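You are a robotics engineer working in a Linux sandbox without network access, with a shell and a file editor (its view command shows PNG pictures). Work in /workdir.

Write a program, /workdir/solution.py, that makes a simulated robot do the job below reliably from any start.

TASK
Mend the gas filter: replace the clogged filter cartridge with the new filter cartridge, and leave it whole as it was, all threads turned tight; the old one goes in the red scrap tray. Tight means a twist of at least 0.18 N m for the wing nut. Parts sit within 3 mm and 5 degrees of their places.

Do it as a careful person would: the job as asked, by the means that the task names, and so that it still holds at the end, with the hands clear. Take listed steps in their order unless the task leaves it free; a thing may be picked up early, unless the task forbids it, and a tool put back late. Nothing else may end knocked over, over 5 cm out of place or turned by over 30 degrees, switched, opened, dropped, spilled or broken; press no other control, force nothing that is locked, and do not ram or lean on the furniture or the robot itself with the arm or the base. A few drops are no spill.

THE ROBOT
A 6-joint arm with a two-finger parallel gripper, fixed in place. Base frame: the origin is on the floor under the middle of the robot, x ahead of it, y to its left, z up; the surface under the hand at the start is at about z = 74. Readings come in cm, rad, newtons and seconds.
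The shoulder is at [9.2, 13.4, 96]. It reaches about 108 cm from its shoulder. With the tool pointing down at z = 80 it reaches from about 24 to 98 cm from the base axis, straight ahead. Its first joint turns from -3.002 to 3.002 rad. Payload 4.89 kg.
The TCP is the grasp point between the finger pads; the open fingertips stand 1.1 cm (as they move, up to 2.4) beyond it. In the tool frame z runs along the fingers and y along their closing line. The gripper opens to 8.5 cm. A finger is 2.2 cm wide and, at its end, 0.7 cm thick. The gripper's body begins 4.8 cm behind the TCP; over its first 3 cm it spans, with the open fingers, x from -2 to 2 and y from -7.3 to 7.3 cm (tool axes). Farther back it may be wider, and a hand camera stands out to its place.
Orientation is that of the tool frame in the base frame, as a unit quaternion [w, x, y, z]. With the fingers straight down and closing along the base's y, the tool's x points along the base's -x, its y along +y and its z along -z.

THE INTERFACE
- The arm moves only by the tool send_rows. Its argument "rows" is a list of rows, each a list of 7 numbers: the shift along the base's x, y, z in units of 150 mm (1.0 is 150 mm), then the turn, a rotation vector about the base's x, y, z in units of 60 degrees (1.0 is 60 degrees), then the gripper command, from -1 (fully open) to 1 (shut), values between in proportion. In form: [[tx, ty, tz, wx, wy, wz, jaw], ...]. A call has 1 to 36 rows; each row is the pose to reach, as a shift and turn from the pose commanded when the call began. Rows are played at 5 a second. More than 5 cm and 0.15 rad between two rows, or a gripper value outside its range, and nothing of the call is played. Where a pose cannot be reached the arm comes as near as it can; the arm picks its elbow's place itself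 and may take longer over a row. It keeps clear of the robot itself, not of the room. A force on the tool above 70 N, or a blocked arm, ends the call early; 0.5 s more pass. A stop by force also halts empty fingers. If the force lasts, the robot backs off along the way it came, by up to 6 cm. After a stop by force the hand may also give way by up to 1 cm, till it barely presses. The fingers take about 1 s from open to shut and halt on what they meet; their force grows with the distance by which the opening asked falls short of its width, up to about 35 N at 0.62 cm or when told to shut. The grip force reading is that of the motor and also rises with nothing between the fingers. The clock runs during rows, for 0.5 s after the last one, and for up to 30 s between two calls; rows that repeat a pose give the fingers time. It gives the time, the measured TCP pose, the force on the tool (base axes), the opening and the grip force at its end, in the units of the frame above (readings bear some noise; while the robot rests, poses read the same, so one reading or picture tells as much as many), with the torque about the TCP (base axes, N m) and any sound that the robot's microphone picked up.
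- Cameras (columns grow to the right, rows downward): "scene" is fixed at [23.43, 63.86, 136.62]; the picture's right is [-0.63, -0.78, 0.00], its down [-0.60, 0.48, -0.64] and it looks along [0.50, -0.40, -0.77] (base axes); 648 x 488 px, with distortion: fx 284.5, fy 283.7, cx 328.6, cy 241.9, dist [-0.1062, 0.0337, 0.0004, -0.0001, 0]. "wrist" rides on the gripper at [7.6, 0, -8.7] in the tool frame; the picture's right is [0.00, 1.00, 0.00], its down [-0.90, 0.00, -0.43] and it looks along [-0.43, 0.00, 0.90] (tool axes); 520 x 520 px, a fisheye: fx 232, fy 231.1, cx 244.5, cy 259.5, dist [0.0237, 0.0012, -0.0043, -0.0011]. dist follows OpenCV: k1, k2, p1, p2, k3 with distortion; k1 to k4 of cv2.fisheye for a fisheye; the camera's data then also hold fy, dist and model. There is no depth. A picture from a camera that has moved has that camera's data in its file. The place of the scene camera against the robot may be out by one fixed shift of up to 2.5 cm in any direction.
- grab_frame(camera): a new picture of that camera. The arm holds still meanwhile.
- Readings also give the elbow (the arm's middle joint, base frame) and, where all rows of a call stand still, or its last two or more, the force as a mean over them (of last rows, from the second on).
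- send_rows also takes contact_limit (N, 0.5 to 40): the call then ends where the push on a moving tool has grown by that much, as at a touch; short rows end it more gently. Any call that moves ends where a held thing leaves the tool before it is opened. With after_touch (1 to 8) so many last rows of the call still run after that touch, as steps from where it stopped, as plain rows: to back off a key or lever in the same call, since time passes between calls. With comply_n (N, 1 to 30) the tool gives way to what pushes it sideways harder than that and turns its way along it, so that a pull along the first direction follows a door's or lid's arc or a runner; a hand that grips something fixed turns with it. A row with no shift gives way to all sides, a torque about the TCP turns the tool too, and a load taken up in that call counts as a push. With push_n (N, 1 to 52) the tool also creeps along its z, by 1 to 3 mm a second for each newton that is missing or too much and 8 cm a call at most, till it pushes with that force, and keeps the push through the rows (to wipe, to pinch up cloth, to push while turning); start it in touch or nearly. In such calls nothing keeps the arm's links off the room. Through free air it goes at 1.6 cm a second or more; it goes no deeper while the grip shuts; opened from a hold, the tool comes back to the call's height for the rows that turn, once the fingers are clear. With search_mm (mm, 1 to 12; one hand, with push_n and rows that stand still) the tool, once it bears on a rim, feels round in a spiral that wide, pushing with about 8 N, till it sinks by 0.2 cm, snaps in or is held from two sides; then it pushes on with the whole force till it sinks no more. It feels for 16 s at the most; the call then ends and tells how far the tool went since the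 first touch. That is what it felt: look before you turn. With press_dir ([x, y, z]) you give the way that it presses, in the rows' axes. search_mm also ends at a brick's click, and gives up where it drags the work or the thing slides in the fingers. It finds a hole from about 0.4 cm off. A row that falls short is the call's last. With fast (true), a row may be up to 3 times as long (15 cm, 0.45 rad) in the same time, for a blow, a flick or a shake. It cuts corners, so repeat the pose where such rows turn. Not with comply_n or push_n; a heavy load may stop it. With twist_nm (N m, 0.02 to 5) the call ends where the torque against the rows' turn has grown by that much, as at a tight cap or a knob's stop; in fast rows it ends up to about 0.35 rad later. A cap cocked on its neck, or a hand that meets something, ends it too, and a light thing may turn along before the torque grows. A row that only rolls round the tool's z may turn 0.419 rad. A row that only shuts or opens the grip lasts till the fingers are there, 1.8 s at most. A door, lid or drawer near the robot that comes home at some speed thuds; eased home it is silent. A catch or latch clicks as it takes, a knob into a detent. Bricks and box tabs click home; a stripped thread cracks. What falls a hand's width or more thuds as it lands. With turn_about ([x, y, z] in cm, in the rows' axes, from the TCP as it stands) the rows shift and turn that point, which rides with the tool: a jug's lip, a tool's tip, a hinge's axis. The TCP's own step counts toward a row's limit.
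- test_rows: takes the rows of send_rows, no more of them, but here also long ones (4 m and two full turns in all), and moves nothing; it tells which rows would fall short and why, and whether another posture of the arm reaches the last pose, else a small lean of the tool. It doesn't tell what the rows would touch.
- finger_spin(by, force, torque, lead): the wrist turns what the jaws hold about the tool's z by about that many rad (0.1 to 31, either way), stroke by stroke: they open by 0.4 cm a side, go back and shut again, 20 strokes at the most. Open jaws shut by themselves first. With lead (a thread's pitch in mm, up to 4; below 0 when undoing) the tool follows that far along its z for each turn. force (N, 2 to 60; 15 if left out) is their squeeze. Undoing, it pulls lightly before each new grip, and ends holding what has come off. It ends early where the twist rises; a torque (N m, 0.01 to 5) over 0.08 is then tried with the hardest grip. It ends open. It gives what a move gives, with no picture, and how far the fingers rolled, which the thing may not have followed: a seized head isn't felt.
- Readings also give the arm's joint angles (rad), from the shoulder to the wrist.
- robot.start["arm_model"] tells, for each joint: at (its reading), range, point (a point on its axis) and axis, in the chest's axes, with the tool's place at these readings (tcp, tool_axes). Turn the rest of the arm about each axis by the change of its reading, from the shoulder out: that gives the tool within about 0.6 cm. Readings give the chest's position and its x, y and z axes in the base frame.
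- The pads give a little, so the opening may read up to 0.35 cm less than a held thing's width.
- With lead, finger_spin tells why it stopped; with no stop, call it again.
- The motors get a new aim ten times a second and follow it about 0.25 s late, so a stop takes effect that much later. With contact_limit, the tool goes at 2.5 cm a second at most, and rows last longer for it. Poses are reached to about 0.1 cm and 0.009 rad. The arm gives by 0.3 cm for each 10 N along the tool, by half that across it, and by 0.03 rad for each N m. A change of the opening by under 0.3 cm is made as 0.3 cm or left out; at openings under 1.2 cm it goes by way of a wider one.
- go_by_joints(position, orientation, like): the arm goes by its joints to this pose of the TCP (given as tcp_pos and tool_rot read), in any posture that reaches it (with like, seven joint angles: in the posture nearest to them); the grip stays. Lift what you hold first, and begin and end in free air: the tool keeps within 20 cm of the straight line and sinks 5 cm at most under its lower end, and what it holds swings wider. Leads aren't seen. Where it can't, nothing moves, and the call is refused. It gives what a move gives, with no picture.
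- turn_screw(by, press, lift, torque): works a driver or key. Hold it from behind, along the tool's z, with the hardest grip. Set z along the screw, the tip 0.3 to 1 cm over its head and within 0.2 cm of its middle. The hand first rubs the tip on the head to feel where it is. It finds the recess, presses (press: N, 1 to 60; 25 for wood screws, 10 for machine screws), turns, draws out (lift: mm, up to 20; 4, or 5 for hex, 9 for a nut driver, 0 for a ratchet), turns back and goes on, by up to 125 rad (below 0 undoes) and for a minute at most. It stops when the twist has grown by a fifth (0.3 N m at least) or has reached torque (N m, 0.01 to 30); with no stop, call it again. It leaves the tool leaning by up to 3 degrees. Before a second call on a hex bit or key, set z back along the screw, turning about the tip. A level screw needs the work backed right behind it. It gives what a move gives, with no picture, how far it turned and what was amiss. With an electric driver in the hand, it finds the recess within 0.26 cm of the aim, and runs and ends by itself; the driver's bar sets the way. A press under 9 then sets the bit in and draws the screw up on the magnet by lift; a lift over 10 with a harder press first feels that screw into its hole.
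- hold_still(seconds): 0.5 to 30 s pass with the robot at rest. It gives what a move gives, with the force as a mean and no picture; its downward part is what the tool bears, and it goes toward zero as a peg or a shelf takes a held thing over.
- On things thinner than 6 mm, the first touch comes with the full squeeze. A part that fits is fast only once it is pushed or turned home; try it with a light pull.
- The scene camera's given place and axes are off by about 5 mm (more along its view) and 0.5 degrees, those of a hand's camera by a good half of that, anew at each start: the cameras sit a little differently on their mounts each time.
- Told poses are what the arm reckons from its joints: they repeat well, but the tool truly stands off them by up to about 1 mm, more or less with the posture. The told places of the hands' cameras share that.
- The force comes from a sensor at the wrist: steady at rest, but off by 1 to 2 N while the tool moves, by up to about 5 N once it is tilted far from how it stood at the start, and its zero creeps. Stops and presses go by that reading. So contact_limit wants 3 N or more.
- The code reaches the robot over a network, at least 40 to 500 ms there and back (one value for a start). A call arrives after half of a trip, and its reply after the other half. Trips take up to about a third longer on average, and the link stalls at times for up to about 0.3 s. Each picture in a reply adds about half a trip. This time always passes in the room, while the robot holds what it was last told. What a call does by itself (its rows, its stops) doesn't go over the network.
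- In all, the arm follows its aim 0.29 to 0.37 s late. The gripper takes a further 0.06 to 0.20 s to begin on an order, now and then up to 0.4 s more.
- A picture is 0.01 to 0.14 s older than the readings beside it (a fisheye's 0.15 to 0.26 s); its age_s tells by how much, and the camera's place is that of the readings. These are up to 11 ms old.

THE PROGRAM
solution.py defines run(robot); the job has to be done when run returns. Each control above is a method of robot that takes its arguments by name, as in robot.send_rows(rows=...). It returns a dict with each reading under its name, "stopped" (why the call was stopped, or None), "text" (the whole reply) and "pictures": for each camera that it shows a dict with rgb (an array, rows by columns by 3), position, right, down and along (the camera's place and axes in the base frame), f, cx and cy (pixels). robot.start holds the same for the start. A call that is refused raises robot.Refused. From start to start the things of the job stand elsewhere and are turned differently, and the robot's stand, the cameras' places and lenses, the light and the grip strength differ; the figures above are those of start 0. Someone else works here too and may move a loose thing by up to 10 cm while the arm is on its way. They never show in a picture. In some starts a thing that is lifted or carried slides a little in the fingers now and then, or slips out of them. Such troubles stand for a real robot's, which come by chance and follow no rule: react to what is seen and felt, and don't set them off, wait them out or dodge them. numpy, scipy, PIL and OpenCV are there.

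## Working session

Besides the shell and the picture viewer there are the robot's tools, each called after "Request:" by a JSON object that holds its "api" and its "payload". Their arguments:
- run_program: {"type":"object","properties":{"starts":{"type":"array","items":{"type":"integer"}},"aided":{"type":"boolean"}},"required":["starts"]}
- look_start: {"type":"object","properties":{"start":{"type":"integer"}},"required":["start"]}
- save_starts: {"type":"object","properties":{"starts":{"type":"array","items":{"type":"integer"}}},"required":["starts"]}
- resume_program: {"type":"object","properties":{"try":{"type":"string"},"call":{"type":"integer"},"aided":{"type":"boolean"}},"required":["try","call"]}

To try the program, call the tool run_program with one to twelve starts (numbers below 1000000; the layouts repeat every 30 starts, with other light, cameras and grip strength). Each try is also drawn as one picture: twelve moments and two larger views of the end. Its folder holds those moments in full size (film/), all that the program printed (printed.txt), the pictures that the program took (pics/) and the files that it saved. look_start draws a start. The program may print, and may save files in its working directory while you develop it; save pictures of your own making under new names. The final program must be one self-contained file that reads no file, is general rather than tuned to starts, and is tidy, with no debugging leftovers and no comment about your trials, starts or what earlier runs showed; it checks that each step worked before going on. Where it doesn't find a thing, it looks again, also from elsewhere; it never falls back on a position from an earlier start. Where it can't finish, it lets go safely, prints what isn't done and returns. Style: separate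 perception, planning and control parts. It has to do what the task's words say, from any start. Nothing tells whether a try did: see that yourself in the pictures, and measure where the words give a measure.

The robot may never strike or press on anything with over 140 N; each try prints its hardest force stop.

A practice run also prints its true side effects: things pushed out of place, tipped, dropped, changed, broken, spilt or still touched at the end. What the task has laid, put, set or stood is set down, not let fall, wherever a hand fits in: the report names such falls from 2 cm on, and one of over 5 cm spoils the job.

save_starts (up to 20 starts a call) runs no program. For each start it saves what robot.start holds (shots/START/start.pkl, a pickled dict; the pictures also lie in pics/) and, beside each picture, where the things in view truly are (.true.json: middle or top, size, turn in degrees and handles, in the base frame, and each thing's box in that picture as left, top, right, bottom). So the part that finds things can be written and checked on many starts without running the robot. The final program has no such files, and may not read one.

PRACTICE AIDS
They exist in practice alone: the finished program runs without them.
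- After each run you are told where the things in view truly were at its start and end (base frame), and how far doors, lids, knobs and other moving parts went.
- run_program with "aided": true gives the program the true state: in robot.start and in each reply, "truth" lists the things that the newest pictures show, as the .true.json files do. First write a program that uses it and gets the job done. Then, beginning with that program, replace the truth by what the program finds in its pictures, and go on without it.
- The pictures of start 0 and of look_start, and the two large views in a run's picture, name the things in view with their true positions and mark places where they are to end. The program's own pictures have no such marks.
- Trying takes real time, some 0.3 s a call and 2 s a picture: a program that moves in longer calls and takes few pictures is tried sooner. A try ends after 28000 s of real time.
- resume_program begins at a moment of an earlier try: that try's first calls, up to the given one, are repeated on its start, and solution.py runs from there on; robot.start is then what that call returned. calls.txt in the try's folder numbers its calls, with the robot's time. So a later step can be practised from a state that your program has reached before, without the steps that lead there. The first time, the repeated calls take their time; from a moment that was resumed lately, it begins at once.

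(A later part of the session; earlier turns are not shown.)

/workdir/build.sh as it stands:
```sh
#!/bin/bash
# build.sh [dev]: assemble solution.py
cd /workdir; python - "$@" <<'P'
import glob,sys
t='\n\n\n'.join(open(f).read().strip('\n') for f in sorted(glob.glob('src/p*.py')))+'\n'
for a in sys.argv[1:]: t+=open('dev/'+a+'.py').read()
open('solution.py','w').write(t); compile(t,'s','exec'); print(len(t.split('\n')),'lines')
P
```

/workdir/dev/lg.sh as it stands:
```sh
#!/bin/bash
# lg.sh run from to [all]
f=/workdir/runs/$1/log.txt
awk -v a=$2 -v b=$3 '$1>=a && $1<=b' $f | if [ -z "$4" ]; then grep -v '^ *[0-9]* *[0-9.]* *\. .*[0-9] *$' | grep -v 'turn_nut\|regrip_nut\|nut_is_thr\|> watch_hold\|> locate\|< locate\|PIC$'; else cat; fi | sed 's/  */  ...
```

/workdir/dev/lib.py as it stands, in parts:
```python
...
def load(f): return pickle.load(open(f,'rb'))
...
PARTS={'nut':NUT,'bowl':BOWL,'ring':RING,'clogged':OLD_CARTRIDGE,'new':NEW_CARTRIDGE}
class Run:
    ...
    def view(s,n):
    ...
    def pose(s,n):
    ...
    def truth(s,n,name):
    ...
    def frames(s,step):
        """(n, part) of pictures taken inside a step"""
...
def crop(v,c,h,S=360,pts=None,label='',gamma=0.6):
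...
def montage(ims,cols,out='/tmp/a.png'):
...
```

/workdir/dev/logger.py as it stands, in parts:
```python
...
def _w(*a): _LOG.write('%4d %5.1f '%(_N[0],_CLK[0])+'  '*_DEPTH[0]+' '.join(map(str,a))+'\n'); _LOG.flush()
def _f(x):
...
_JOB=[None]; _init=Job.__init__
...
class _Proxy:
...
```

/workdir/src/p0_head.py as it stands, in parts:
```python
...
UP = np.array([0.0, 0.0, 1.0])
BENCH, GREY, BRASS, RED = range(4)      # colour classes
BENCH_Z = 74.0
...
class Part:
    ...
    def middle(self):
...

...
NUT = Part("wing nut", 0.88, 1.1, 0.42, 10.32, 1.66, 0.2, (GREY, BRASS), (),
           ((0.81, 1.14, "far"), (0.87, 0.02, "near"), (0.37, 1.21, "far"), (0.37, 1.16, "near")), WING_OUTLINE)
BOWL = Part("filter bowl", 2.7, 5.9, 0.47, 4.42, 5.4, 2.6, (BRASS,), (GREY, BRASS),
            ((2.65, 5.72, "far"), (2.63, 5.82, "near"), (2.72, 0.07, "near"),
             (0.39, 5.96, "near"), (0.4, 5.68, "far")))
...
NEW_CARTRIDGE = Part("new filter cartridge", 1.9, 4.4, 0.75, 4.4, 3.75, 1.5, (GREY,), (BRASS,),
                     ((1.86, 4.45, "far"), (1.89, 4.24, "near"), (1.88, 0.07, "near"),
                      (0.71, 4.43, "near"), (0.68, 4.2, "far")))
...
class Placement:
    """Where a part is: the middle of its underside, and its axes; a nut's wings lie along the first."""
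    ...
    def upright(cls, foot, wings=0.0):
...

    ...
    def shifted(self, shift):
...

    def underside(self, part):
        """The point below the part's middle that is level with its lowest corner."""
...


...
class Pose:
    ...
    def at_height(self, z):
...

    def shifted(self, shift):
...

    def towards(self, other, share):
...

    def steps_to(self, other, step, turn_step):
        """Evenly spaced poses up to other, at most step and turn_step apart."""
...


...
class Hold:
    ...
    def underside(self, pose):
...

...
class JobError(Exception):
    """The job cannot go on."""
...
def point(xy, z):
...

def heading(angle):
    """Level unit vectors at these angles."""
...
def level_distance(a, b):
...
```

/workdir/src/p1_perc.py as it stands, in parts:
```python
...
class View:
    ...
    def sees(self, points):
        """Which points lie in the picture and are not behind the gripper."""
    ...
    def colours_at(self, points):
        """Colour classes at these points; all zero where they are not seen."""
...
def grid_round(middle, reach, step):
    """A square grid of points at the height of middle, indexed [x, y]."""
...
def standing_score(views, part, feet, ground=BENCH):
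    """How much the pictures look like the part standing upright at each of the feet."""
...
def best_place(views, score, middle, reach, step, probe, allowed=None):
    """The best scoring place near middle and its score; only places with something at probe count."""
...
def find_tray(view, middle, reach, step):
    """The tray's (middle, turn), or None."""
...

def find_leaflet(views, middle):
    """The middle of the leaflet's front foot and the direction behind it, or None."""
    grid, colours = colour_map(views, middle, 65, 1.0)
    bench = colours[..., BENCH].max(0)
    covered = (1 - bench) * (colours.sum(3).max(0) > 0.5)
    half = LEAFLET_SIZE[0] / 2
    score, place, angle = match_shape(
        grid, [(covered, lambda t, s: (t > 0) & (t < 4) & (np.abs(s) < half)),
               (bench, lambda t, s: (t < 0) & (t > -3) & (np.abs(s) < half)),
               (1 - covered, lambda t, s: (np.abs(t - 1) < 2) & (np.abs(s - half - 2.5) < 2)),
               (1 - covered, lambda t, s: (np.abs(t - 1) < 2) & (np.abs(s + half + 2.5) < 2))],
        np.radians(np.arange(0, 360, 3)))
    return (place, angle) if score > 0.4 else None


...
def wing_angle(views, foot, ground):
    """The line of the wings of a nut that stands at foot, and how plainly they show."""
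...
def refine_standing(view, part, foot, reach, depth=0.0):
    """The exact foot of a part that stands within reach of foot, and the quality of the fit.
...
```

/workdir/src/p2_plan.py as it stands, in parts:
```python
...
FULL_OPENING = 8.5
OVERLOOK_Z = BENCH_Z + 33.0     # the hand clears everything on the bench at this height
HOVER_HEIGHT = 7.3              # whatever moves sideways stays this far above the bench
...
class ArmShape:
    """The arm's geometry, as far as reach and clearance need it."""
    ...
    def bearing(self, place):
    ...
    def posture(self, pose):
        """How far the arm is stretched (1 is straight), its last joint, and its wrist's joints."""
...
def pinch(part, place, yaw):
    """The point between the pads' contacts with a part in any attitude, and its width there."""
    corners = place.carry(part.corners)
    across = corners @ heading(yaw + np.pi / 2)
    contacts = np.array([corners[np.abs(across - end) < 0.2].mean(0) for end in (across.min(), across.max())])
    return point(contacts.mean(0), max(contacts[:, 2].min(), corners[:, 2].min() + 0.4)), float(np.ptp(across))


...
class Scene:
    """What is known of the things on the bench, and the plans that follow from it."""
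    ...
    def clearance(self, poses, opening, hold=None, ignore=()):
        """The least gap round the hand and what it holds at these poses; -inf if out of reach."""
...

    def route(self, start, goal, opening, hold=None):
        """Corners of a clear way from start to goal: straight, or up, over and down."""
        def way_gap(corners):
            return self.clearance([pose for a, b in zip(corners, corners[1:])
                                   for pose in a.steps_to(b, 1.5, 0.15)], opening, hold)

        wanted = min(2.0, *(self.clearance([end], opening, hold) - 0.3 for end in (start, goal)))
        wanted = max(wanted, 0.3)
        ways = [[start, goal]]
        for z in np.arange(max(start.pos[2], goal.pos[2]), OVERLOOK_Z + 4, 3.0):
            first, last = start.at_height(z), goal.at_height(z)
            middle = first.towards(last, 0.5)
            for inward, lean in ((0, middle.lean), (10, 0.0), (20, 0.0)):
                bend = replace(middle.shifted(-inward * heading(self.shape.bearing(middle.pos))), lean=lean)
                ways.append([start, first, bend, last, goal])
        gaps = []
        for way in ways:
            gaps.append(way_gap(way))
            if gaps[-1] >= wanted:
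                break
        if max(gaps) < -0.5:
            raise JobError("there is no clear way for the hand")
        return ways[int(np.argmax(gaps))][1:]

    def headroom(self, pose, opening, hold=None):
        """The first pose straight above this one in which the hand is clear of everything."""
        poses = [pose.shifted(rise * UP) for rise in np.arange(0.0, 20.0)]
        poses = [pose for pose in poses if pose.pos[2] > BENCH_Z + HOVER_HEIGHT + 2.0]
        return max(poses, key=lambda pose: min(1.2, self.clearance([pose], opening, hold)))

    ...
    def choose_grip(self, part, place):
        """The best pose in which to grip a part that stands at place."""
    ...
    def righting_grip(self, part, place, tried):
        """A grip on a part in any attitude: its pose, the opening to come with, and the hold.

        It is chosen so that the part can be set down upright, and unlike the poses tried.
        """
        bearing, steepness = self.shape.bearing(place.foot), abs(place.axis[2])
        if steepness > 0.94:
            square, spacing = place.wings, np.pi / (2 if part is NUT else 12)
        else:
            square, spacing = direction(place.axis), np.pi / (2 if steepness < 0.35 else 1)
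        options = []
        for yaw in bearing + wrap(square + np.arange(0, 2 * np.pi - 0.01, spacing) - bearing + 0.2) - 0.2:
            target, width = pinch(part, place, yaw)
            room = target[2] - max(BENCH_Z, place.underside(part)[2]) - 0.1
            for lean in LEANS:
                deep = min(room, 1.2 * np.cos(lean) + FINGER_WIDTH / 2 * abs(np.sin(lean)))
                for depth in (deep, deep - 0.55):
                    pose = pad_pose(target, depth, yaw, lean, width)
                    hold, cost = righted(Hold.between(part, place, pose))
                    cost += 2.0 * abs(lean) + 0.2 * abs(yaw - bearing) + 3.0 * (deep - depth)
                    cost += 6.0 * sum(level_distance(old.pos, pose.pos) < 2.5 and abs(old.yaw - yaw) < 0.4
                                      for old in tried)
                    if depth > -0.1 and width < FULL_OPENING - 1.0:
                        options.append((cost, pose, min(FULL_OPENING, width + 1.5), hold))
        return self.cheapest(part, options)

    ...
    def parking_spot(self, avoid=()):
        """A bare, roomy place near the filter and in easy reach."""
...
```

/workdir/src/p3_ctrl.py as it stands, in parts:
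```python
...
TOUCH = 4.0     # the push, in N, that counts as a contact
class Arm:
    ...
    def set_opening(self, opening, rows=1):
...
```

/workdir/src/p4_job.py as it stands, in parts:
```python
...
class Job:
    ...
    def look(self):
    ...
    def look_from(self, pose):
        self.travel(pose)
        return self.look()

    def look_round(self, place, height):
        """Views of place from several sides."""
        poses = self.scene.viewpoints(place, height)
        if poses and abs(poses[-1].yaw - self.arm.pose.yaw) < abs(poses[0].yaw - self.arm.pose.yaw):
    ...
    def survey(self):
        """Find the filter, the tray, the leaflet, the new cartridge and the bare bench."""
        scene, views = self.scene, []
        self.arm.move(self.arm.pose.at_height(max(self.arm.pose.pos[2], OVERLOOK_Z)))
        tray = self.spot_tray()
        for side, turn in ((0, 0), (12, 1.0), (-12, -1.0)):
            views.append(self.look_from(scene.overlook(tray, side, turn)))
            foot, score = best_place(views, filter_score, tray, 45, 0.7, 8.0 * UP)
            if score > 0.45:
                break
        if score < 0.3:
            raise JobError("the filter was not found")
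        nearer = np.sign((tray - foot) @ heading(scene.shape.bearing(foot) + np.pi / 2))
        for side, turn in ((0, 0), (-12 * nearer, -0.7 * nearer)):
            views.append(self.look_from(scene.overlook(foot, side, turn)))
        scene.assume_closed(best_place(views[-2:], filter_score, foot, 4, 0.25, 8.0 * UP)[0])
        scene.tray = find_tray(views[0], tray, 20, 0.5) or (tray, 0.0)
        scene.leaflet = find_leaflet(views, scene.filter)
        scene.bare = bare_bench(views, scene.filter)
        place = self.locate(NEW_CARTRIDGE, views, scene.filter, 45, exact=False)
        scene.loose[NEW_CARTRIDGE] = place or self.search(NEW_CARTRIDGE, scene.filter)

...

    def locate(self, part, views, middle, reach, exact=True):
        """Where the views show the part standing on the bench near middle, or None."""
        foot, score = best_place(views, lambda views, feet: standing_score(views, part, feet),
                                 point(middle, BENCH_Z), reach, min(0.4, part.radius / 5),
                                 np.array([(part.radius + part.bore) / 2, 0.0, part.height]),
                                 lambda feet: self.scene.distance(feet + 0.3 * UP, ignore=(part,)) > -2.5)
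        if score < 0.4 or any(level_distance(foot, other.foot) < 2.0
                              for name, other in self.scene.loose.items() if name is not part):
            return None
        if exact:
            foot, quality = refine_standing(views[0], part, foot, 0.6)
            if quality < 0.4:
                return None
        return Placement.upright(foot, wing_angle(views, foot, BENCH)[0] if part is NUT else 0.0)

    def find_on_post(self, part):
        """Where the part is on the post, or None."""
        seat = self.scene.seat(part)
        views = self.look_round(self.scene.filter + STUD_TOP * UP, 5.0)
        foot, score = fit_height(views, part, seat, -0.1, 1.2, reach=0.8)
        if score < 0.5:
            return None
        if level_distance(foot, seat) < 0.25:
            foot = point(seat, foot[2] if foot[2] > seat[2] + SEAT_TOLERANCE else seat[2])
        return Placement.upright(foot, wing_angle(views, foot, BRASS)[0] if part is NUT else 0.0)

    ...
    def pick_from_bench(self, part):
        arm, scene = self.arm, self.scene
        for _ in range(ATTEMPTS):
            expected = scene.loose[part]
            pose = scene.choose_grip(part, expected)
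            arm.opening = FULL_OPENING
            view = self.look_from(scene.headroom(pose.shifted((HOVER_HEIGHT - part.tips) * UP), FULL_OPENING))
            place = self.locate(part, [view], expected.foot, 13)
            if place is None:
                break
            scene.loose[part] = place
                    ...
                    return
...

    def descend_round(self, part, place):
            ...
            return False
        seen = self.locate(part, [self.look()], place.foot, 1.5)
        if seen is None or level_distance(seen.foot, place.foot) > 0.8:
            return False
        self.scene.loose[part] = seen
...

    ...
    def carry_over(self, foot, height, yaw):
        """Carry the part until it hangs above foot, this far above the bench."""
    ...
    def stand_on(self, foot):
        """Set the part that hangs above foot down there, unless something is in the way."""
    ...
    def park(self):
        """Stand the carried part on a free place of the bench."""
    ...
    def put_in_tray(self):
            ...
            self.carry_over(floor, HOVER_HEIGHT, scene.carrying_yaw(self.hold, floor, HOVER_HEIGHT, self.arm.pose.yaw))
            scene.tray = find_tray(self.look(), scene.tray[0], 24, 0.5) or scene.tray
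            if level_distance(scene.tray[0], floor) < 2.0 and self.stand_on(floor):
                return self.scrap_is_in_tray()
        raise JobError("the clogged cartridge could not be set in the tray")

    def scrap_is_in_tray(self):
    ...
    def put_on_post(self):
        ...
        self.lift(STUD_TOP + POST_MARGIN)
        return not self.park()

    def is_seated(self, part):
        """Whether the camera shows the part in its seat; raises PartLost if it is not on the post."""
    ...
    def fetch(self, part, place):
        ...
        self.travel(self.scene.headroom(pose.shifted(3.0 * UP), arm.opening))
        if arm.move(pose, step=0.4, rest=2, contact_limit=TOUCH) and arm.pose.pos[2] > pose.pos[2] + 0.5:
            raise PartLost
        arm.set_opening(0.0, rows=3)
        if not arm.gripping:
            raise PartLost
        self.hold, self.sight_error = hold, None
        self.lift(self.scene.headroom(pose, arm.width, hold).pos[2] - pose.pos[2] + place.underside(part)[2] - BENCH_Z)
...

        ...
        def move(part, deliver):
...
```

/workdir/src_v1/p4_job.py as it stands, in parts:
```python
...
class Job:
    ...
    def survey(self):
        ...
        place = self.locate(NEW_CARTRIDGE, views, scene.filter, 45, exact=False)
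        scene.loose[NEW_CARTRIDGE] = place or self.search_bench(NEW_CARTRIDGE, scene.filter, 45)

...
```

```bash
cd /workdir/dev && python ev.py 015; ./lg.sh 015_start8 148 200 | head -50; ./lg.sh 015_start25 148 200 | head -50
```

```text
0 : 113 SLIP nut/park 113 letgo found[t0/0 r11 z1.1] | ['368', '698.6'] The filter is mended.
2 : 178 feel | ['329', '738.4'] The filter is mended.
5 : 216 feel | ['326', '646.3'] The filter is mended.
8 : 157 descend_round=F 163 descend_round=F 169 descend_round=F 175 descend_round=F 176 letgo 197 ! search JobError the new filter cartridge was not found 197 ! recover JobError the new filter cartridge was not found 197 > give_up (JobError,PartLost,Refused) 197 letgo | ['200', '447.0'] Stopped: the new filte
11 : 108 SLIP nut/park 108 letgo found[t86/90 r9 z0.9] fetch 209 feel 248 feel 262 descend_round=F 268 descend_round=F 269 letgo found[t88/90 r11 z0.9] fetch 287 SLIP nut/_nut 287 letgo found[t91/90 r10 z0.9] fetch | ['425', '854.0'] The filter is mended.
23 : 137 SLIP ring/park 137 letgo found[t0/0 r16 z0.5] | ['351', '635.9'] The filter is mended.
25 : 139 SLIP ring/park 139 letgo found[t0/0 r15 z0.5] 187 ! pick_from_bench JobError there is no clear way for the hand 187 > give_up (JobError,PartLost,Refused) 187 letgo | ['190', '404.4'] Stopped: there is no c
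34 :  | ['326', '648.6'] The filter is mended.
36 :  | ['323', '595.3'] The filter is mended.
37 : 137 SLIP ring/park 137 letgo onpost | ['340', '650.4'] The filter is mended.
39 : 186 SLIP ring/post 186 letgo found[t0/0 r11 z0.5] fetch 245 feel | ['362', '755.4'] The filter is mended.
40 : 195 feel 216 feel | ['332', '636.0'] The filter is mended.
 150 342.1 < stand_on True
 150 342.1 > scrap_is_in_tray
 152 344.7 PIC clogged[73.0 36.0 76.6] y-104 t0
 152 344.7 = find_tray V152 -> ([73.50 36.00 74.00],1.57)
 152 344.7 = best_place (V152) -> ([72.90 36.00 74.40],0.87)
 152 344.7 < scrap_is_in_tray True
 152 344.7 < put_in_tray True
 152 344.7 > transfer new put_on_post
 152 344.7 > pick_from_bench new
 154 349.3 = best_place (V154) -> ([75.74 66.12 74.00],0.59)
 154 349.3 = refine_standing V154 new -> ([75.83 66.15 73.99],0.95)
 154 349.3 > descend_round new Pl([75.83 66.15 73.99] w0)
 157 355.6 = best_place (V157) -> ([76.61 66.17 74.00],0.35)
 157 355.6 < descend_round False
 160 360.4 = best_place (V160) -> ([75.75 66.07 74.00],0.59)
 160 360.4 = refine_standing V160 new -> ([75.82 66.15 73.99],0.92)
 160 360.4 > descend_round new Pl([75.82 66.15 73.99] w0)
 163 367.4 = best_place (V163) -> ([76.60 66.17 74.00],0.35)
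 163 367.4 < descend_round False
 166 372.1 = best_place (V166) -> ([75.74 66.07 74.00],0.59)
 166 372.1 = refine_standing V166 new -> ([75.82 66.14 73.99],0.89)
 166 372.1 > descend_round new Pl([75.82 66.14 73.99] w0)
 169 379.2 = best_place (V169) -> ([75.84 66.16 74.00],0.32)
 169 379.2 < descend_round False
 172 383.9 = best_place (V172) -> ([75.74 66.06 74.00],0.59)
 172 383.9 = refine_standing V172 new -> ([75.82 66.15 73.99],0.93)
 172 383.9 > descend_round new Pl([75.82 66.15 73.99] w0)
 175 390.8 = best_place (V175) -> ([76.60 66.17 74.00],0.34)
 175 390.8 < descend_round False
 176 393.8 ! pick_from_bench PartLost 
 176 393.8 > let_go
 176 393.8 > release
 179 398.7 > recover new
 179 398.7 > search new [75.33 66.17 83.96]
 185 412.9 = likely_spots (V181,V183,V185) new -> ()
 191 427.6 = likely_spots (V187,V189,V191) new -> ([67.93 35.32 74.00])
 197 441.6 PIC clogged[74.3 32.3 76.6] y-105 t0
 197 441.6 = fit_silhouette (V193,V195,V197) new -> (Pl([71.02 35.23 75.87] w104 t84 h15),0.06)
 197 441.6 ! search JobError the new filter cartridge was not found
 197 441.6 ! recover JobError the new filter cartridge was not found
 197 441.6 ! transfer JobError the new filter cartridge was not found
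 197 441.6 > give_up (JobError,PartLost,Refused)
 197 441.6 > let_go
 197 441.6 > release
 148 314.6 = likely_spots (V144,V146,V148) ring -> ([43.95 34.10 74.00],[48.95 18.70 74.00],[50.15 21.70 74.00])
 154 327.6 = fit_silhouette (V150,V152,V154) ring -> (Pl([44.06 34.02 74.00] w11),0.84)
 154 327.6 < search Pl([44.06 34.02 74.00] w11)
 154 327.6 > pick_from_bench ring
 156 333.2 = best_place (V156) -> ([43.96 33.92 74.00],0.86)
 156 333.2 = refine_standing V156 ring -> ([44.01 34.00 74.00],0.90)
 156 333.2 > descend_round ring Pl([44.01 34.00 74.00] w0)
 159 340.5 = best_place (V159) -> ([44.01 34.00 74.00],0.85)
 159 340.5 = refine_standing V159 ring -> ([44.02 34.00 74.01],0.94)
 160 342.3 < descend_round True
 160 342.3 > take_hold ring Pl([44.02 34.00 74.01] w0)
 162 344.4 = refine_standing V162 ring -> ([44.03 33.99 74.01],0.92)
 162 344.4 = fit_height (V162) ring -> ([44.03 33.99 74.01],0.66)
 162 344.4 < take_hold H([-0.03 -0.02 2.45] l-0.2 w-138)
 162 344.4 > lift 7.30
 164 349.2 PIC ring[44.1 33.9 81.8] y-91 t0
 164 349.2 = fit_height (V164) ring -> ([44.04 33.97 81.35],0.63)
 164 349.2 < watch_hold H([-0.03 -0.02 2.45] l-0.2 w-138)
 164 349.2 > park
 165 351.5 > stand_on [43.90 34.10 74.00]
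 166 351.5 PIC ring[43.9 34.0 81.8] y-91 t0
 166 351.5 = fit_height (V166) ring -> ([43.86 34.07 81.32],0.64)
 166 351.5 < watch_hold H([-0.03 -0.02 2.45] l-0.2 w-138)
 166 351.5 > lower_onto [43.90 34.10 74.00] 1.50
 168 358.6 . 12 contact [43.84 34.11 76.46] y42 F [-0.6 0.2 0.9] T 0.01 w 2.91 g 32.8 STOP stopped in row 11: the force on the tool changed by as much as was asked; the c
 168 358.6 < lower_onto 0.01
 168 358.6 > release
 171 363.9 < stand_on True
 171 363.9 < park True
 171 363.9 > transfer clogged put_in_tray
 171 363.9 > pick_from_post clogged
 173 371.2 > take_hold clogged Pl([54.50 45.09 78.40] w90)
 175 373.6 PIC ring[43.9 34.0 74.5] y-91 t0
 175 373.6 = fit_height (V175) clogged -> ([54.50 45.09 78.32],0.66)
 175 373.6 < take_hold H([0.01 -0.01 3.74] l-0.1 w133)
 175 373.6 > lift 12.70
 177 378.9 PIC clogged[54.5 45.0 88.9] y-90 t0
 177 378.9 = fit_height (V177) clogged -> ([54.49 45.07 86.62],0.70)
 177 378.9 < watch_hold H([0.01 -0.01 3.74] l-0.1 w133)
 177 378.9 > put_in_tray
 179 384.5 PIC clogged[53.4 16.5 83.5] y-135 t0
 179 384.5 = find_tray V179 -> ([53.00 17.00 74.00],1.05)
 179 384.5 > stand_on [53.50 16.50 74.40]
 180 384.5 = fit_height (V180) clogged -> ([53.43 16.53 81.31],0.69)
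 180 384.5 < watch_hold H([0.01 -0.01 3.74] l-0.1 w133)
 180 384.5 > lower_onto [53.50 16.50 74.40] 1.50
 182 391.8 . 12 contact [53.54 16.45 78.16] y-2 F [-0.5 0.0 1.5] T 0.01 w 3.68 g 35.1 STOP stopped in row 10: the force on the tool changed by as much as was asked; the c
 182 391.8 < lower_onto 0.01
 182 391.8 > release
 185 397.3 < stand_on True
```

```bash
cd /workdir/dev && grep -n "clogged\[" ../runs/015_start2/log.txt | tail -5 | cut -c1-150; grep -n "clogged\[" ../runs/015_start39/log.txt | tail -4 | cut -c1-150; ./lg.sh 015_start8 152 158 a | grep ' \. '; ./lg.sh 015_start25 186 190 a | head; cat > t12.py <<'E'
from lib import *
R=Run('015_start8'); c=np.array([75.9,66.1,76.2]); ims=[]
for n in (154,157,183):
    v=R.view(n); ims.append(crop(v,c,150,500,np.concatenate(R.fr[n]['known']).astype(float),str(n)))
R=Run('015_start25'); c=np.array([71.7,63.1,76.2])
for n in sorted(R.fr)[:8]:
    v=R.view(n)
    if v.sees(c) and len(ims)<6: ims.append(crop(v,c,150,500,R.fr[187]['known'][-1].astype(float),str(n)))
print(R.fr[187]['known'][-1].round(1)); print([l for l in R.log if 'leaflet' in l]); print(R.truth(187,'tray'),[t for t in R.fr[9]['truth'] if 'leaf' in t['name']] if 9 in R.fr else '')
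montage(ims,3)
E
python t12.py
```

```text
243: 125 273.8         PIC ring[59.5, 50.0, 83.3] y-90 t0 bowl[59.5, 50.1, 89.6] y-90 t0 clogged[59.5, 50.0, 80.6] y-90 t0
307: 151 338.2         PIC clogged[59.4, 50.0, 88.8] y-90 t0
312: 153 344.1     PIC clogged[55.0, 23.9, 83.5] y-90 t0
315: 155 346.7     PIC clogged[53.0, 22.4, 83.5] y-90 t0
333: 163 362.9       PIC clogged[53.0, 22.4, 76.6] y-91 t0
295: 144 300.5         PIC clogged[54.5, 40.0, 88.9] y-90 t0
300: 146 305.2     PIC clogged[47.4, 23.5, 83.5] y-90 t0
303: 148 307.4     PIC clogged[45.4, 22.0, 83.5] y-90 t0
321: 156 321.4       PIC clogged[45.4, 22.0, 76.6] y-90 t0
 153 349.3 . 12 [74.88 66.12 83.75] y1 F [-0.33 0.54 0.56] T 0.02 w 8.48 g 0.2 
 155 351.8 . 3 [75.34 66.1 83.77] y1 F [-0.75 0.51 0.14] T 0.01 w 6.4 g 0.0 
 156 355.6 . 14 contact [75.3 66.11 77.96] y1 F [-0.94 0.5 0.45] T -0.01 w 6.4 g 0.1 
 158 358.6 . 6 [75.36 66.12 83.96] y1 F [-0.76 0.34 0.36] T -0.03 w 6.4 g 0.0 
 186 399.7 . 7 [52.94 17.06 99.01] y20 F [-0.65 -0.04 0.67] T -0.01 w 8.48 g 0.0 
 187 399.7 PIC clogged[53.5 16.4 76.6] y-135 t0
 187 399.7 = find_tray V187 -> ([53.50 17.00 74.00],1.05)
 187 399.7 = best_place (V187) -> ([53.50 16.40 74.40],0.80)
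 187 399.7 < scrap_is_in_tray True
 187 399.7 < put_in_tray True
 187 399.7 > transfer new put_on_post
 187 399.7 > pick_from_bench new
 187 399.7 ! pick_from_bench JobError there is no clear way for the hand
 187 399.7 ! transfer JobError there is no clear way for the hand
[[ 66.5  53.4  74. ]
 [ 71.3   7.6  74. ]
 [ 87.7  55.6  74. ]
 [ 92.5   9.8  74. ]
 [ 77.1  54.5 100.5]
 [ 81.9   8.7 100.5]
 [ 71.3  53.9  87.2]
 [ 76.1   8.1  87.2]]
['   7  12.9   = find_leaflet (V3,V5,V7) -> ([69.90 30.60 74.00],0.10) 0.6s']
{'name': 'red scrap tray', 'centre': [53.3, 16.8, 75.5], 'size': [14.0, 11.0, 3.0], 'yaw': -120.0, 'tilt': 0, 'foot_top_z': [74.0, 77.0]} [{'name': 'filter leaflet', 'centre': [79.1, 32.2, 87.3], 'size': [42.0, 19.3, 26.5], 'yaw': -81.0, 'tilt': 0, 'foot_top_z': [74.0, 100.5]}]
```

View /tmp/a.png

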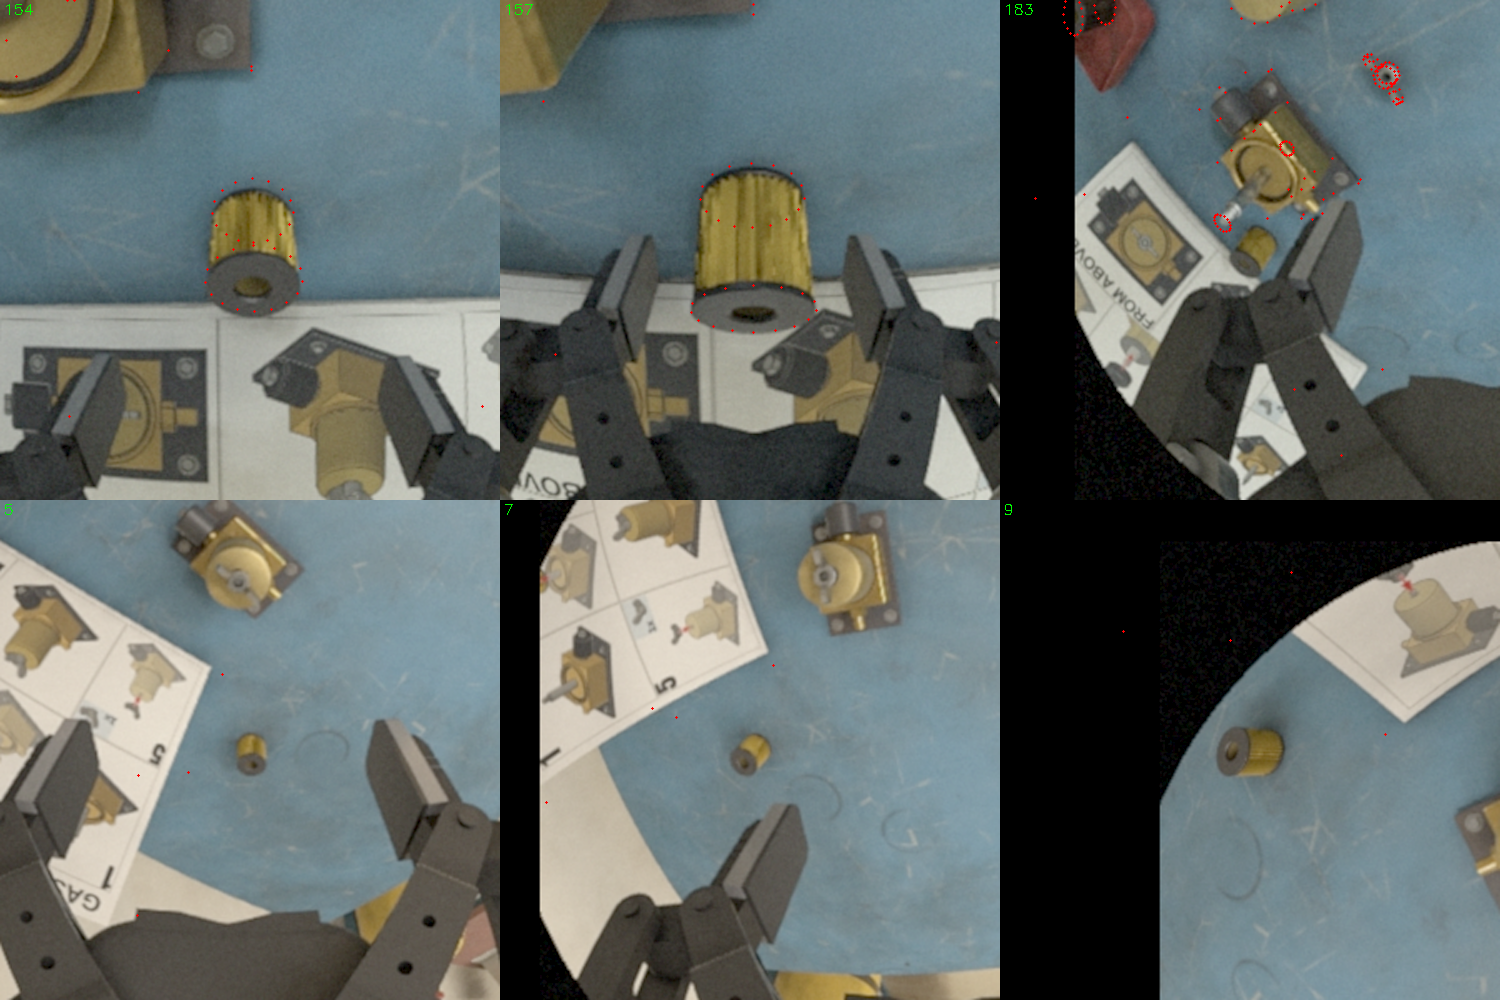

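```bash
cd /workdir/dev && cat > t13.py <<'E'
from lib import *
sc=Scene(ArmShape(load('/workdir/shots/25/start.pkl'))); sc.filter=np.array([54.5,45,74.]); sc.valve_turn=-np.pi/2; sc.leaflet=(np.array([69.9,30.6,74]),0.1); sc.tray=(np.array([53.5,17,74]),1.05)
sc.loose={NEW_CARTRIDGE:Placement.upright(np.array([71.7,63.1,74])),BOWL:Placement.upright(np.array([52.4,59.6,74]))}
g=sc.choose_grip(NEW_CARTRIDGE,sc.loose[NEW_CARTRIDGE]); h=sc.headroom(g.shifted(5.8*UP),8.5); print(g,h,sc.clearance([h],8.5))
for z in range(0,32,3): print(z,round(sc.clearance([h.shifted(z*UP)],8.5),1),round(sc.shape.posture(h.shifted(z*UP))[0],3),end='; ')
E
python t13.py; ./lg.sh 015_start11 120 131 a | cut -c1-200;  ./lg.sh 015_start11 256 263 | cut -c1-200
```

```text
Pose(pos=array([71.50310871, 63.15702234, 77.9143657 ]), yaw=-0.2819006930075846, lean=0.20943951023931956) Pose(pos=array([71.50310871, 63.15702234, 83.7143657 ]), yaw=-0.2819006930075846, lean=0.20943951023931956) 2.8201066808125907
0 2.8 0.959; 3 3.2 0.964; 6 3.7 0.971; 9 4.4 0.979; 12 -inf 0.989; 15 -inf 0.999; 18 -inf 1.011; 21 -inf 1.024; 24 -inf 1.039; 27 -inf 1.054; 30 -inf 1.07;  120 221.7 . 18 [58.58 -48.68 83.0] y-43 F [-0.04 -0.27 0.58] T -0.01 w 8.5 g 0.0 
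 121 221.7 PIC
 122 226.8 . 20 [59.85 -53.57 82.97] y72 F [0.08 0.2 0.41] T -0.01 w 8.5 g 0.1 
 123 226.8 PIC
 123 226.8 = fit_silhouette (V119,V121,V123) nut -> (Pl([61.04 -51.44 75.03] w-132 t86 h137),0.91)
 123 226.8 < search Pl([61.04 -51.44 75.03] w-132 t86 h137)
 123 226.8 > fetch nut Pl([61.04 -51.44 75.03] w-132 t86 h137)
 123 226.8 > righting_grip nut Pl([61.04 -51.44 75.03] w-132 t86 h137) ()
 123 226.8 < righting_grip (P([59.67 -50.15 76.67] y-43 l30),5.78,H([-0.81 0.00 2.37] l-55.0 w-101))
 124 232.9 . 23 [59.62 -50.11 83.7] y-45 F [0.09 -0.57 -0.09] T 0.04 w 5.85 g 0.0 
 125 237.7 . 20 contact [59.67 -50.09 76.69] y-45 F [-0.17 -0.26 0.54] T 0.06 w 5.85 g 0.0 
 126 239.8 . 3 [59.61 -50.26 77.25] y-45 F [-1.67 -0.31 8.34] T -0.01 w 2.96 g 23.9 
 126 239.8 > lift 7.15
 127 243.8 . 14 contact [59.65 -50.12 83.66] y-45 F [0.48 -0.51 0.0] T 0.02 w 1.36 g 23.9 
 127 243.8 > watch_hold
 127 243.8 < watch_hold H([-0.81 0.00 2.37] l-55.0 w-101)
 127 243.8 > park
 128 248.1 . 17 [61.39 -47.02 83.34] y1 F [-0.44 -0.65 1.77] T -0.05 w 1.36 g 24.1 
 128 248.1 > stand_on [59.95 -47.45 74.00]
 128 248.1 > watch_hold
 128 248.1 < watch_hold H([-0.81 0.00 2.37] l-55.0 w-101)
 128 248.1 > lower_onto [59.95 -47.45 74.00] 1.50
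 129 251.3 . 12 contact [61.38 -47.03 77.55] y1 F [-1.2 -0.5 1.4] T 0.0 w 1.36 g 23.9 
 130 252.9 . 12 contact [61.44 -47.05 77.16] y1 F [-0.3 -0.3 1.6] T -0.03 w 1.33 g 24.2 STOP stopped in row 5: the force on the tool changed by as much as was asked; the 
 130 252.9 < lower_onto 1.13
 130 252.9 > release
 131 254.2 . 1 [61.31 -47.01 77.19] y1 F [-0.15 -0.28 1.8] T -0.03 w 1.87 g 0.0 
 257 514.1 = best_place (V257) -> ([60.41 -47.29 74.00],0.63)
 257 514.1 = refine_standing V257 nut -> ([59.96 -47.89 74.00],0.61)
 257 514.1 = wing_angle (V257) -> (2.37,0.15)
 259 516.4 = best_place (V259) -> ([60.51 -47.16 74.00],0.61)
 259 516.4 = refine_standing V259 nut -> ([60.08 -47.86 74.00],0.68)
 259 516.4 = wing_angle (V259) -> (1.40,0.18)
 259 516.4 > descend_round nut Pl([60.08 -47.86 74.00] w80)
 262 523.8 = best_place (V262) -> ([60.16 -47.60 74.00],0.72)
 262 523.8 = refine_standing V262 nut -> ([60.83 -48.25 74.00],0.60)
 262 523.8 = wing_angle (V262) -> (2.62,0.22)
 262 523.8 < descend_round False
```

```bash
cd /workdir/dev && awk '/> fetch/{p=1} p{print} /< park/{p=0}' ../runs/015_start11/log.txt | grep -v watch_hold | sed 's/  */ /g' | tail -n +20 | cut -c1-150 | grep -v '> \|True'; grep -n "nut\[" ../runs/015_start11/log.txt | sed -n '4,30p' | sed 's/  */ /g' | cut -c1-90
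```

```text
 284 566.5 < righting_grip (P([61.27 -48.23 76.65] y-158 l20),5.78,H([-0.99 -0.00 2.09] l-55.0 w-97))
 285 569.1 . 5 [61.27, -48.28, 83.69] y-159 F [-0.44, -0.61, 1.11] T -0.02 w 5.85 g 0.0 
 286 573.9 . 20 contact [61.23, -48.21, 76.69] y-159 F [0.28, 0.04, 0.52] T -0.02 w 5.85 g 0.1 
 287 575.2 . 3 [61.22, -48.23, 76.67] y-159 F [0.28, -0.09, 1.6] T -0.05 w 2.22 g 1.3 STOP stopped in row 1: the held thing left the tool; the command
 287 575.2 ! fetch PartLost 
 287 575.2 ! recover PartLost 
 288 577.2 . 1 [61.24, -48.23, 76.66] y-159 F [0.13, -0.43, 0.1] T -0.05 w 2.81 g 0.0 
 289 578.4 . 1 [61.24, -48.22, 76.66] y-159 F [0.11, -0.45, 0.06] T -0.05 w 3.78 g 0.0 
 290 580.7 . 7 [61.24, -48.23, 83.67] y-159 F [0.45, -0.64, 0.35] T -0.08 w 3.78 g 0.0 
 291 582.7 . 6 [63.98, -47.02, 93.99] y-156 F [0.43, -0.1, 0.52] T -0.04 w 8.5 g 0.1 
 292 582.7 PIC nut[58.6, -49.2, 74.9] y-23 t90
 293 587.4 . 18 [58.99, -46.29, 93.97] y-41 F [0.82, -0.83, 0.76] T -0.02 w 8.5 g 0.0 
 294 587.4 PIC
 295 592.1 . 18 [60.44, -51.12, 93.99] y74 F [0.08, -0.49, 0.66] T -0.02 w 8.5 g 0.1 
 296 592.1 PIC
 297 594.5 . 6 [57.26, -52.47, 83.0] y71 F [0.29, -0.19, 0.52] T -0.01 w 8.5 g 0.0 
 298 594.5 PIC
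 299 599.6 . 20 [56.06, -47.59, 82.98] y-44 F [-0.83, -0.67, 0.98] T -0.02 w 8.5 g 0.1 
 300 599.6 PIC
 301 604.3 . 18 [60.98, -48.49, 82.99] y-158 F [0.02, 0.72, 0.59] T -0.02 w 8.5 g 0.0 
 302 604.3 PIC
 302 604.3 < search Pl([58.20 -50.23 75.04] w155 t91 h66)
 302 604.3 < righting_grip (P([58.88 -48.73 76.65] y-114 l20),5.81,H([-1.00 0.00 2.08] l-55.0 w-96))
 303 607.6 . 9 [58.9, -48.76, 83.65] y-113 F [0.0, -0.54, 0.46] T 0.0 w 5.85 g 0.1 
 304 612.4 . 20 contact [58.89, -48.8, 76.6] y-113 F [-0.09, -0.23, 0.02] T 0.01 w 5.85 g 0.0 
 305 614.7 . 3 [58.96, -48.77, 76.91] y-113 F [-0.19, -0.18, 4.14] T 0.01 w 1.68 g 22.3 
 306 618.7 . 14 contact [58.87, -48.76, 83.6] y-113 F [0.45, -0.41, -0.11] T -0.05 w 1.68 g 23.3 
 307 623.0 . 17 [58.59, -47.27, 83.55] y-204 F [-0.5, 0.59, 2.58] T -0.06 w 1.68 g 23.6 
 308 626.2 . 12 contact [58.57, -47.21, 77.75] y-204 F [0.1, 0.6, 1.6] T -0.05 w 1.68 g 23.2 
 309 629.0 . 12 contact [58.59, -47.23, 76.23] y-204 F [-0.4, -0.1, 3.1] T 0.08 w 1.68 g 23.5 STOP stopped in row 11: the force on the tool changed by
 309 629.0 < lower_onto -0.02
 310 630.2 . 1 [58.59, -47.23, 76.22] y-204 F [-0.56, -0.2, 2.94] T 0.08 w 2.26 g 0.1 
 311 631.6 . 1 [58.59, -47.23, 76.23] y-204 F [-0.59, -0.23, 2.87] T 0.08 w 5.62 g 0.1 
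 312 634.1 . 8 [58.58, -47.26, 84.26] y-204 F [0.28, 0.22, 1.43] T -0.03 w 5.62 g 0.1 
257: 135 262.5 PIC nut[59.6, -46.3, 74.9] y-33 t90
273: 140 271.0 PIC nut[60.0, -46.2, 74.8] y-31 t112
283: 143 274.6 PIC nut[59.6, -46.3, 74.9] y-66 t90
291: 145 279.3 PIC nut[59.5, -46.3, 82.2] y-66 t90
298: 147 281.1 PIC nut[60.7, -48.3, 82.2] y-66 t90
317: 156 302.4 PIC nut[60.8, -48.5, 74.9] y-66 t90
678: 292 582.7 PIC nut[58.6, -49.2, 74.9] y-23 t90
719: 314 638.3 PIC nut[58.5, -47.2, 75.1] y-28 t0
745: 322 651.1 PIC nut[58.6, -47.2, 75.1] y-28 t0
753: 324 655.6 PIC nut[58.6, -47.3, 82.3] y-28 t0
761: 326 659.5 PIC nut[60.0, -59.5, 87.8] y23 t0
766: 328 661.3 PIC nut[60.0, -59.5, 87.6] y23 t0
914: 423 849.9 PIC bowl[60.0, -59.5, 81.3] y-173 t0 nut[60.0, -59.5, 85.4] y-11 t0
```

```bash
cd /workdir && python - <<'E'
def sub(p,a,b):
    t=open(p).read(); assert a in t,a; open(p,'w').write(t.replace(a,b))
P='src/p2_plan.py'; J='src/p4_job.py'
t=open(P).read(); a=t.index('    def route('); b=t.index('    def headroom(')
t=t[:a]+'''    def ways(self, start, goal):
        """Ways from start to goal: straight; then up, over and down; then also drawn in towards the base."""
        def drawn_in(pose, z, distance):
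            return pose.shifted(-distance * heading(self.shape.bearing(pose.pos))).at_height(z)

        yield [start, goal]
        for inward in (0.0, 8.0, 16.0, 26.0):
            for z in np.arange(max(start.pos[2], goal.pos[2]), OVERLOOK_Z + 4, 3.0):
                first, last = drawn_in(start, z, inward), drawn_in(goal, z, inward)
                yield [start, first, last, goal]
                yield [start, start.at_height(z), drawn_in(first.towards(last, 0.5), z, 8.0), goal.at_height(z), goal]
                if inward:
                    yield [start, first, replace(first.towards(last, 0.5), lean=0.0), last,
                           drawn_in(goal, goal.pos[2] + 5.0, 0.0), goal]

    def route(self, start, goal, opening, hold=None):
        """The corners of the first way from start to goal that is clear."""
        ends = min(self.clearance([end], opening, hold) for end in (start, goal))
        wanted, best = np.clip(ends - 0.3, -0.5, 2.0), (min(-0.5, ends - 0.3), None)
        for way in self.ways(start, goal):
            gap = self.clearance([pose for a, b in zip(way, way[1:]) for pose in a.steps_to(b, 1.5, 0.15)], opening, hold)
            if gap > best[0]:
                best = (gap, way[1:])
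            if gap >= wanted:
                break
        if best[1] is None:
            raise JobError("there is no clear way for the hand")
        return best[1]

'''+t[b:]
open(P,'w').write(t)
sub(P,"min(FULL_OPENING, width + 1.5), hold","min(FULL_OPENING, width + 1.2), hold")
sub(P,"room = target[2] - max(BENCH_Z, place.underside(part)[2]) - 0.1","room = target[2] - max(BENCH_Z, place.underside(part)[2])")
sub(P,"corners[:, 2].min() + 0.4))","corners[:, 2].min() + 0.3))")
sub(J,'''        if arm.move(pose, step=0.4, rest=2, contact_limit=TOUCH) and arm.pose.pos[2] > pose.pos[2] + 0.5:
            raise PartLost
        arm.set_opening(0.0, rows=3)
        if not arm.gripping:
            raise PartLost
''','''        stopped = arm.move(pose.shifted(0.5 * UP), step=0.4, contact_limit=TOUCH)
        stopped = stopped or arm.move(pose.shifted(-0.5 * UP), step=0.1, contact_limit=TOUCH - 1)
        if stopped and arm.pose.pos[2] > pose.pos[2] + 0.5:
            raise PartLost
        arm.set_opening(max(0.0, arm.opening - 2.4), rows=3)
        self.look()
        if not arm.gripping:
            raise PartLost
''')
sub(J,'''        self.park()

    # ---- The whole''','''        self.look()
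        self.park()
        self.lost_at = self.scene.loose.pop(part).foot

    # ---- The whole''')
# standing parts: edges first, colours only if it is not where expected
sub(J,'''    def find_on_post(self, part):''','''    def confirm(self, part, view, foot):
        """The placement of the part if the view shows it standing close to foot, or None."""
        foot, quality = refine_standing(view, part, foot, 0.8)
        wings, contrast = wing_angle([view], foot, BENCH) if part is NUT else (0.0, 1.0)
        return Placement.upright(foot, wings) if quality > 0.55 and contrast > 0.3 else None

    def find_on_post(self, part):''')
t=open(J).read(); a=t.index('    def locate('); b=t.index('    def confirm(')
t=t[:a]+'''    def locate(self, part, views, middle, reach):
        """Roughly where the views show the part standing on the bench near middle, or None."""
        def free(feet):
            others = [level_distance(feet, place.foot) for other, place in self.scene.loose.items() if other is not part]
            return np.min(others + [level_distance(feet, self.scene.filter) - 2.0], 0) > 2.5

        foot, score = best_place(views, lambda views, feet: standing_score(views, part, feet),
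                                 point(middle, BENCH_Z), reach, min(0.4, part.radius / 5),
                                 np.array([(part.radius + part.bore) / 2, 0.0, part.height]), free)
        return Placement.upright(foot) if score > 0.35 else None

'''+t[b:]
open(J,'w').write(t)
sub(J,"scene.filter, 45, exact=False)","scene.filter, 45)")
sub(J,'''            place = self.locate(part, [view], expected.foot, 13)
            if place is None:
''','''            place = self.confirm(part, view, (self.locate(part, [view], expected.foot, 13) or expected).foot)
            if place is None:
''')
sub(J,'''        seen = self.locate(part, [self.look()], place.foot, 1.5)
        if seen is None or level_distance(seen.foot, place.foot) > 0.8:
''','''        seen = self.confirm(part, self.look(), place.foot)
        if seen is None:
''')
sub(J,'''            scene.tray = find_tray(self.look(), scene.tray[0], 24, 0.5) or scene.tray
            if level_distance(scene.tray[0], floor) < 2.0 and self.stand_on(floor):
                return self.scrap_is_in_tray()
''','''            if shows_tray_floor(self.look(), floor) and self.stand_on(floor):
                return self.scrap_is_in_tray()
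            self.carry_over(floor, 2.5 * HOVER_HEIGHT, self.arm.pose.yaw)
            scene.tray = find_tray(self.look(), scene.tray[0], 24, 0.5) or scene.tray
''')
sub('src/p1_perc.py','''def find_leaflet(''','''def shows_tray_floor(view, middle):
    """Whether the view shows red, and no bench, round middle."""
    shown = view.colours_at(grid_round(middle, 3.0, 0.5)).sum((0, 1))
    return shown[RED] > 10 * shown[BENCH] + 10


def find_leaflet(''')
E
cat > dev/inject.py <<'E'

# ---- practice only: drops made on purpose to exercise the recovery ----
_rng=np.random.default_rng(int(abs(hash(round(_tm.time(),3)))%100000)); _send=_Proxy.send_rows; _state=dict(left=dict(_DROPS),fetch=False)
_fetch=Job.fetch
def _ff(self,*a):
    _state['fetch']=True
    try: return _fetch(self,*a)
    finally: _state['fetch']=False
Job.fetch=_ff
def _inj(s,**k):
    job=_JOB[0]; h=job and job.hold; rows=k['rows']
    if h and not _state['fetch'] and _state['left'].get(_f(h.part),0)>0 and h.part not in job.scene.stack and h.part not in job.scene.loose and len(rows)>3 and 'twist_nm' not in k and 'push_n' not in k:
        end=np.array(rows[-1][:3])*15
        if end[2]>-0.3 or 'contact_limit' not in k:
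            if _rng.random()<(_P if np.hypot(*end[:2])>3 else _P/4):
                _state['left'][_f(h.part)]-=1; i=_rng.integers(0,max(1,len(rows)-2)); jaw=max(-1,rows[0][6]-0.5)
                rows=[r[:6]+[jaw if n>=i else r[6]] for n,r in enumerate(rows[:i+2])]; _w('INJECT')
                r=dict(_send(s,rows=rows)); r['stopped']='injected'; return r
    return _send(s,**k)
_Proxy.send_rows=_inj
_steps=Job.steps
Job.steps=lambda self:_steps(self)[:_UPTO]
E
printf "\n_DROPS=dict(nut=7); _P=0.95; _UPTO=3\n" > dev/cfg.py; cat >> dev/cfg.py <<'E'
_park=Job.park; _cnt=[0]
def _pp(self):
    if not _state['fetch'] and _state['left']['nut']>0:
        sp=self.scene.parking_spot(); self.carry_over(sp+[_rng.normal()*4,_rng.normal()*4,0],9,self.arm.pose.yaw); self.carry_over(sp+[0,6,0],12,self.arm.pose.yaw); self.carry_over(sp,12,self.arm.pose.yaw)
    return _park(self)
Job.park=_pp
E
./build.sh logger cfg inject; cd dev; cat > t14.py <<'E'
from lib import *
q={}
for d in sorted(glob.glob('/workdir/runs/015_*')):
    R=Run(d.split('/')[-1])
    for st in('pick_from_bench','descend_round'):
        for n,p in R.frames(st):
            t=R.truth(n,p)
            if t is None: continue
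            v=R.view(n); f=point(t['centre'],74); P=PARTS[p]
            for key,g in (('ok' if t['tilt']<5 else 'lying',f),('empty',f+v.tool[1]@[4.5,0,0]*[1,1,0])):
                g,s=refine_standing(v,P,g,0.8); q.setdefault((p,key),[]).append([s,wing_angle([v],g,BENCH)[1] if p=='nut' else 0])
for k,e in sorted(q.items()): e=np.array(e); print(k,len(e),e.min(0).round(2),np.median(e,0).round(2),e.max(0).round(2))
E
python t14.py
```

```text
1884 lines
('bowl', 'empty') 20 [0.18 0.  ] [0.29 0.  ] [0.39 0.  ]
('bowl', 'ok') 20 [0.84 0.  ] [0.95 0.  ] [1. 0.]
('new', 'empty') 29 [0.15 0.  ] [0.34 0.  ] [0.55 0.  ]
('new', 'ok') 29 [0.73 0.  ] [0.92 0.  ] [1. 0.]
('nut', 'empty') 32 [0.09 0.  ] [0.31 0.03] [0.53 0.23]
('nut', 'lying') 9 [0.32 0.18] [0.59 0.23] [0.65 0.58]
('nut', 'ok') 23 [0.7  0.62] [0.85 0.76] [0.94 0.82]
('ring', 'empty') 26 [0.06 0.  ] [0.2 0. ] [0.5 0. ]
('ring', 'ok') 26 [0.82 0.  ] [0.94 0.  ] [0.98 0.  ]
```

```bash
cd /workdir && sed -i 's/if quality > 0.55 and contrast > 0.3 else/if quality > 0.6 and contrast > 0.45 else/' src/p4_job.py && ./build.sh logger cfg inject
```

```text
1884 lines
```

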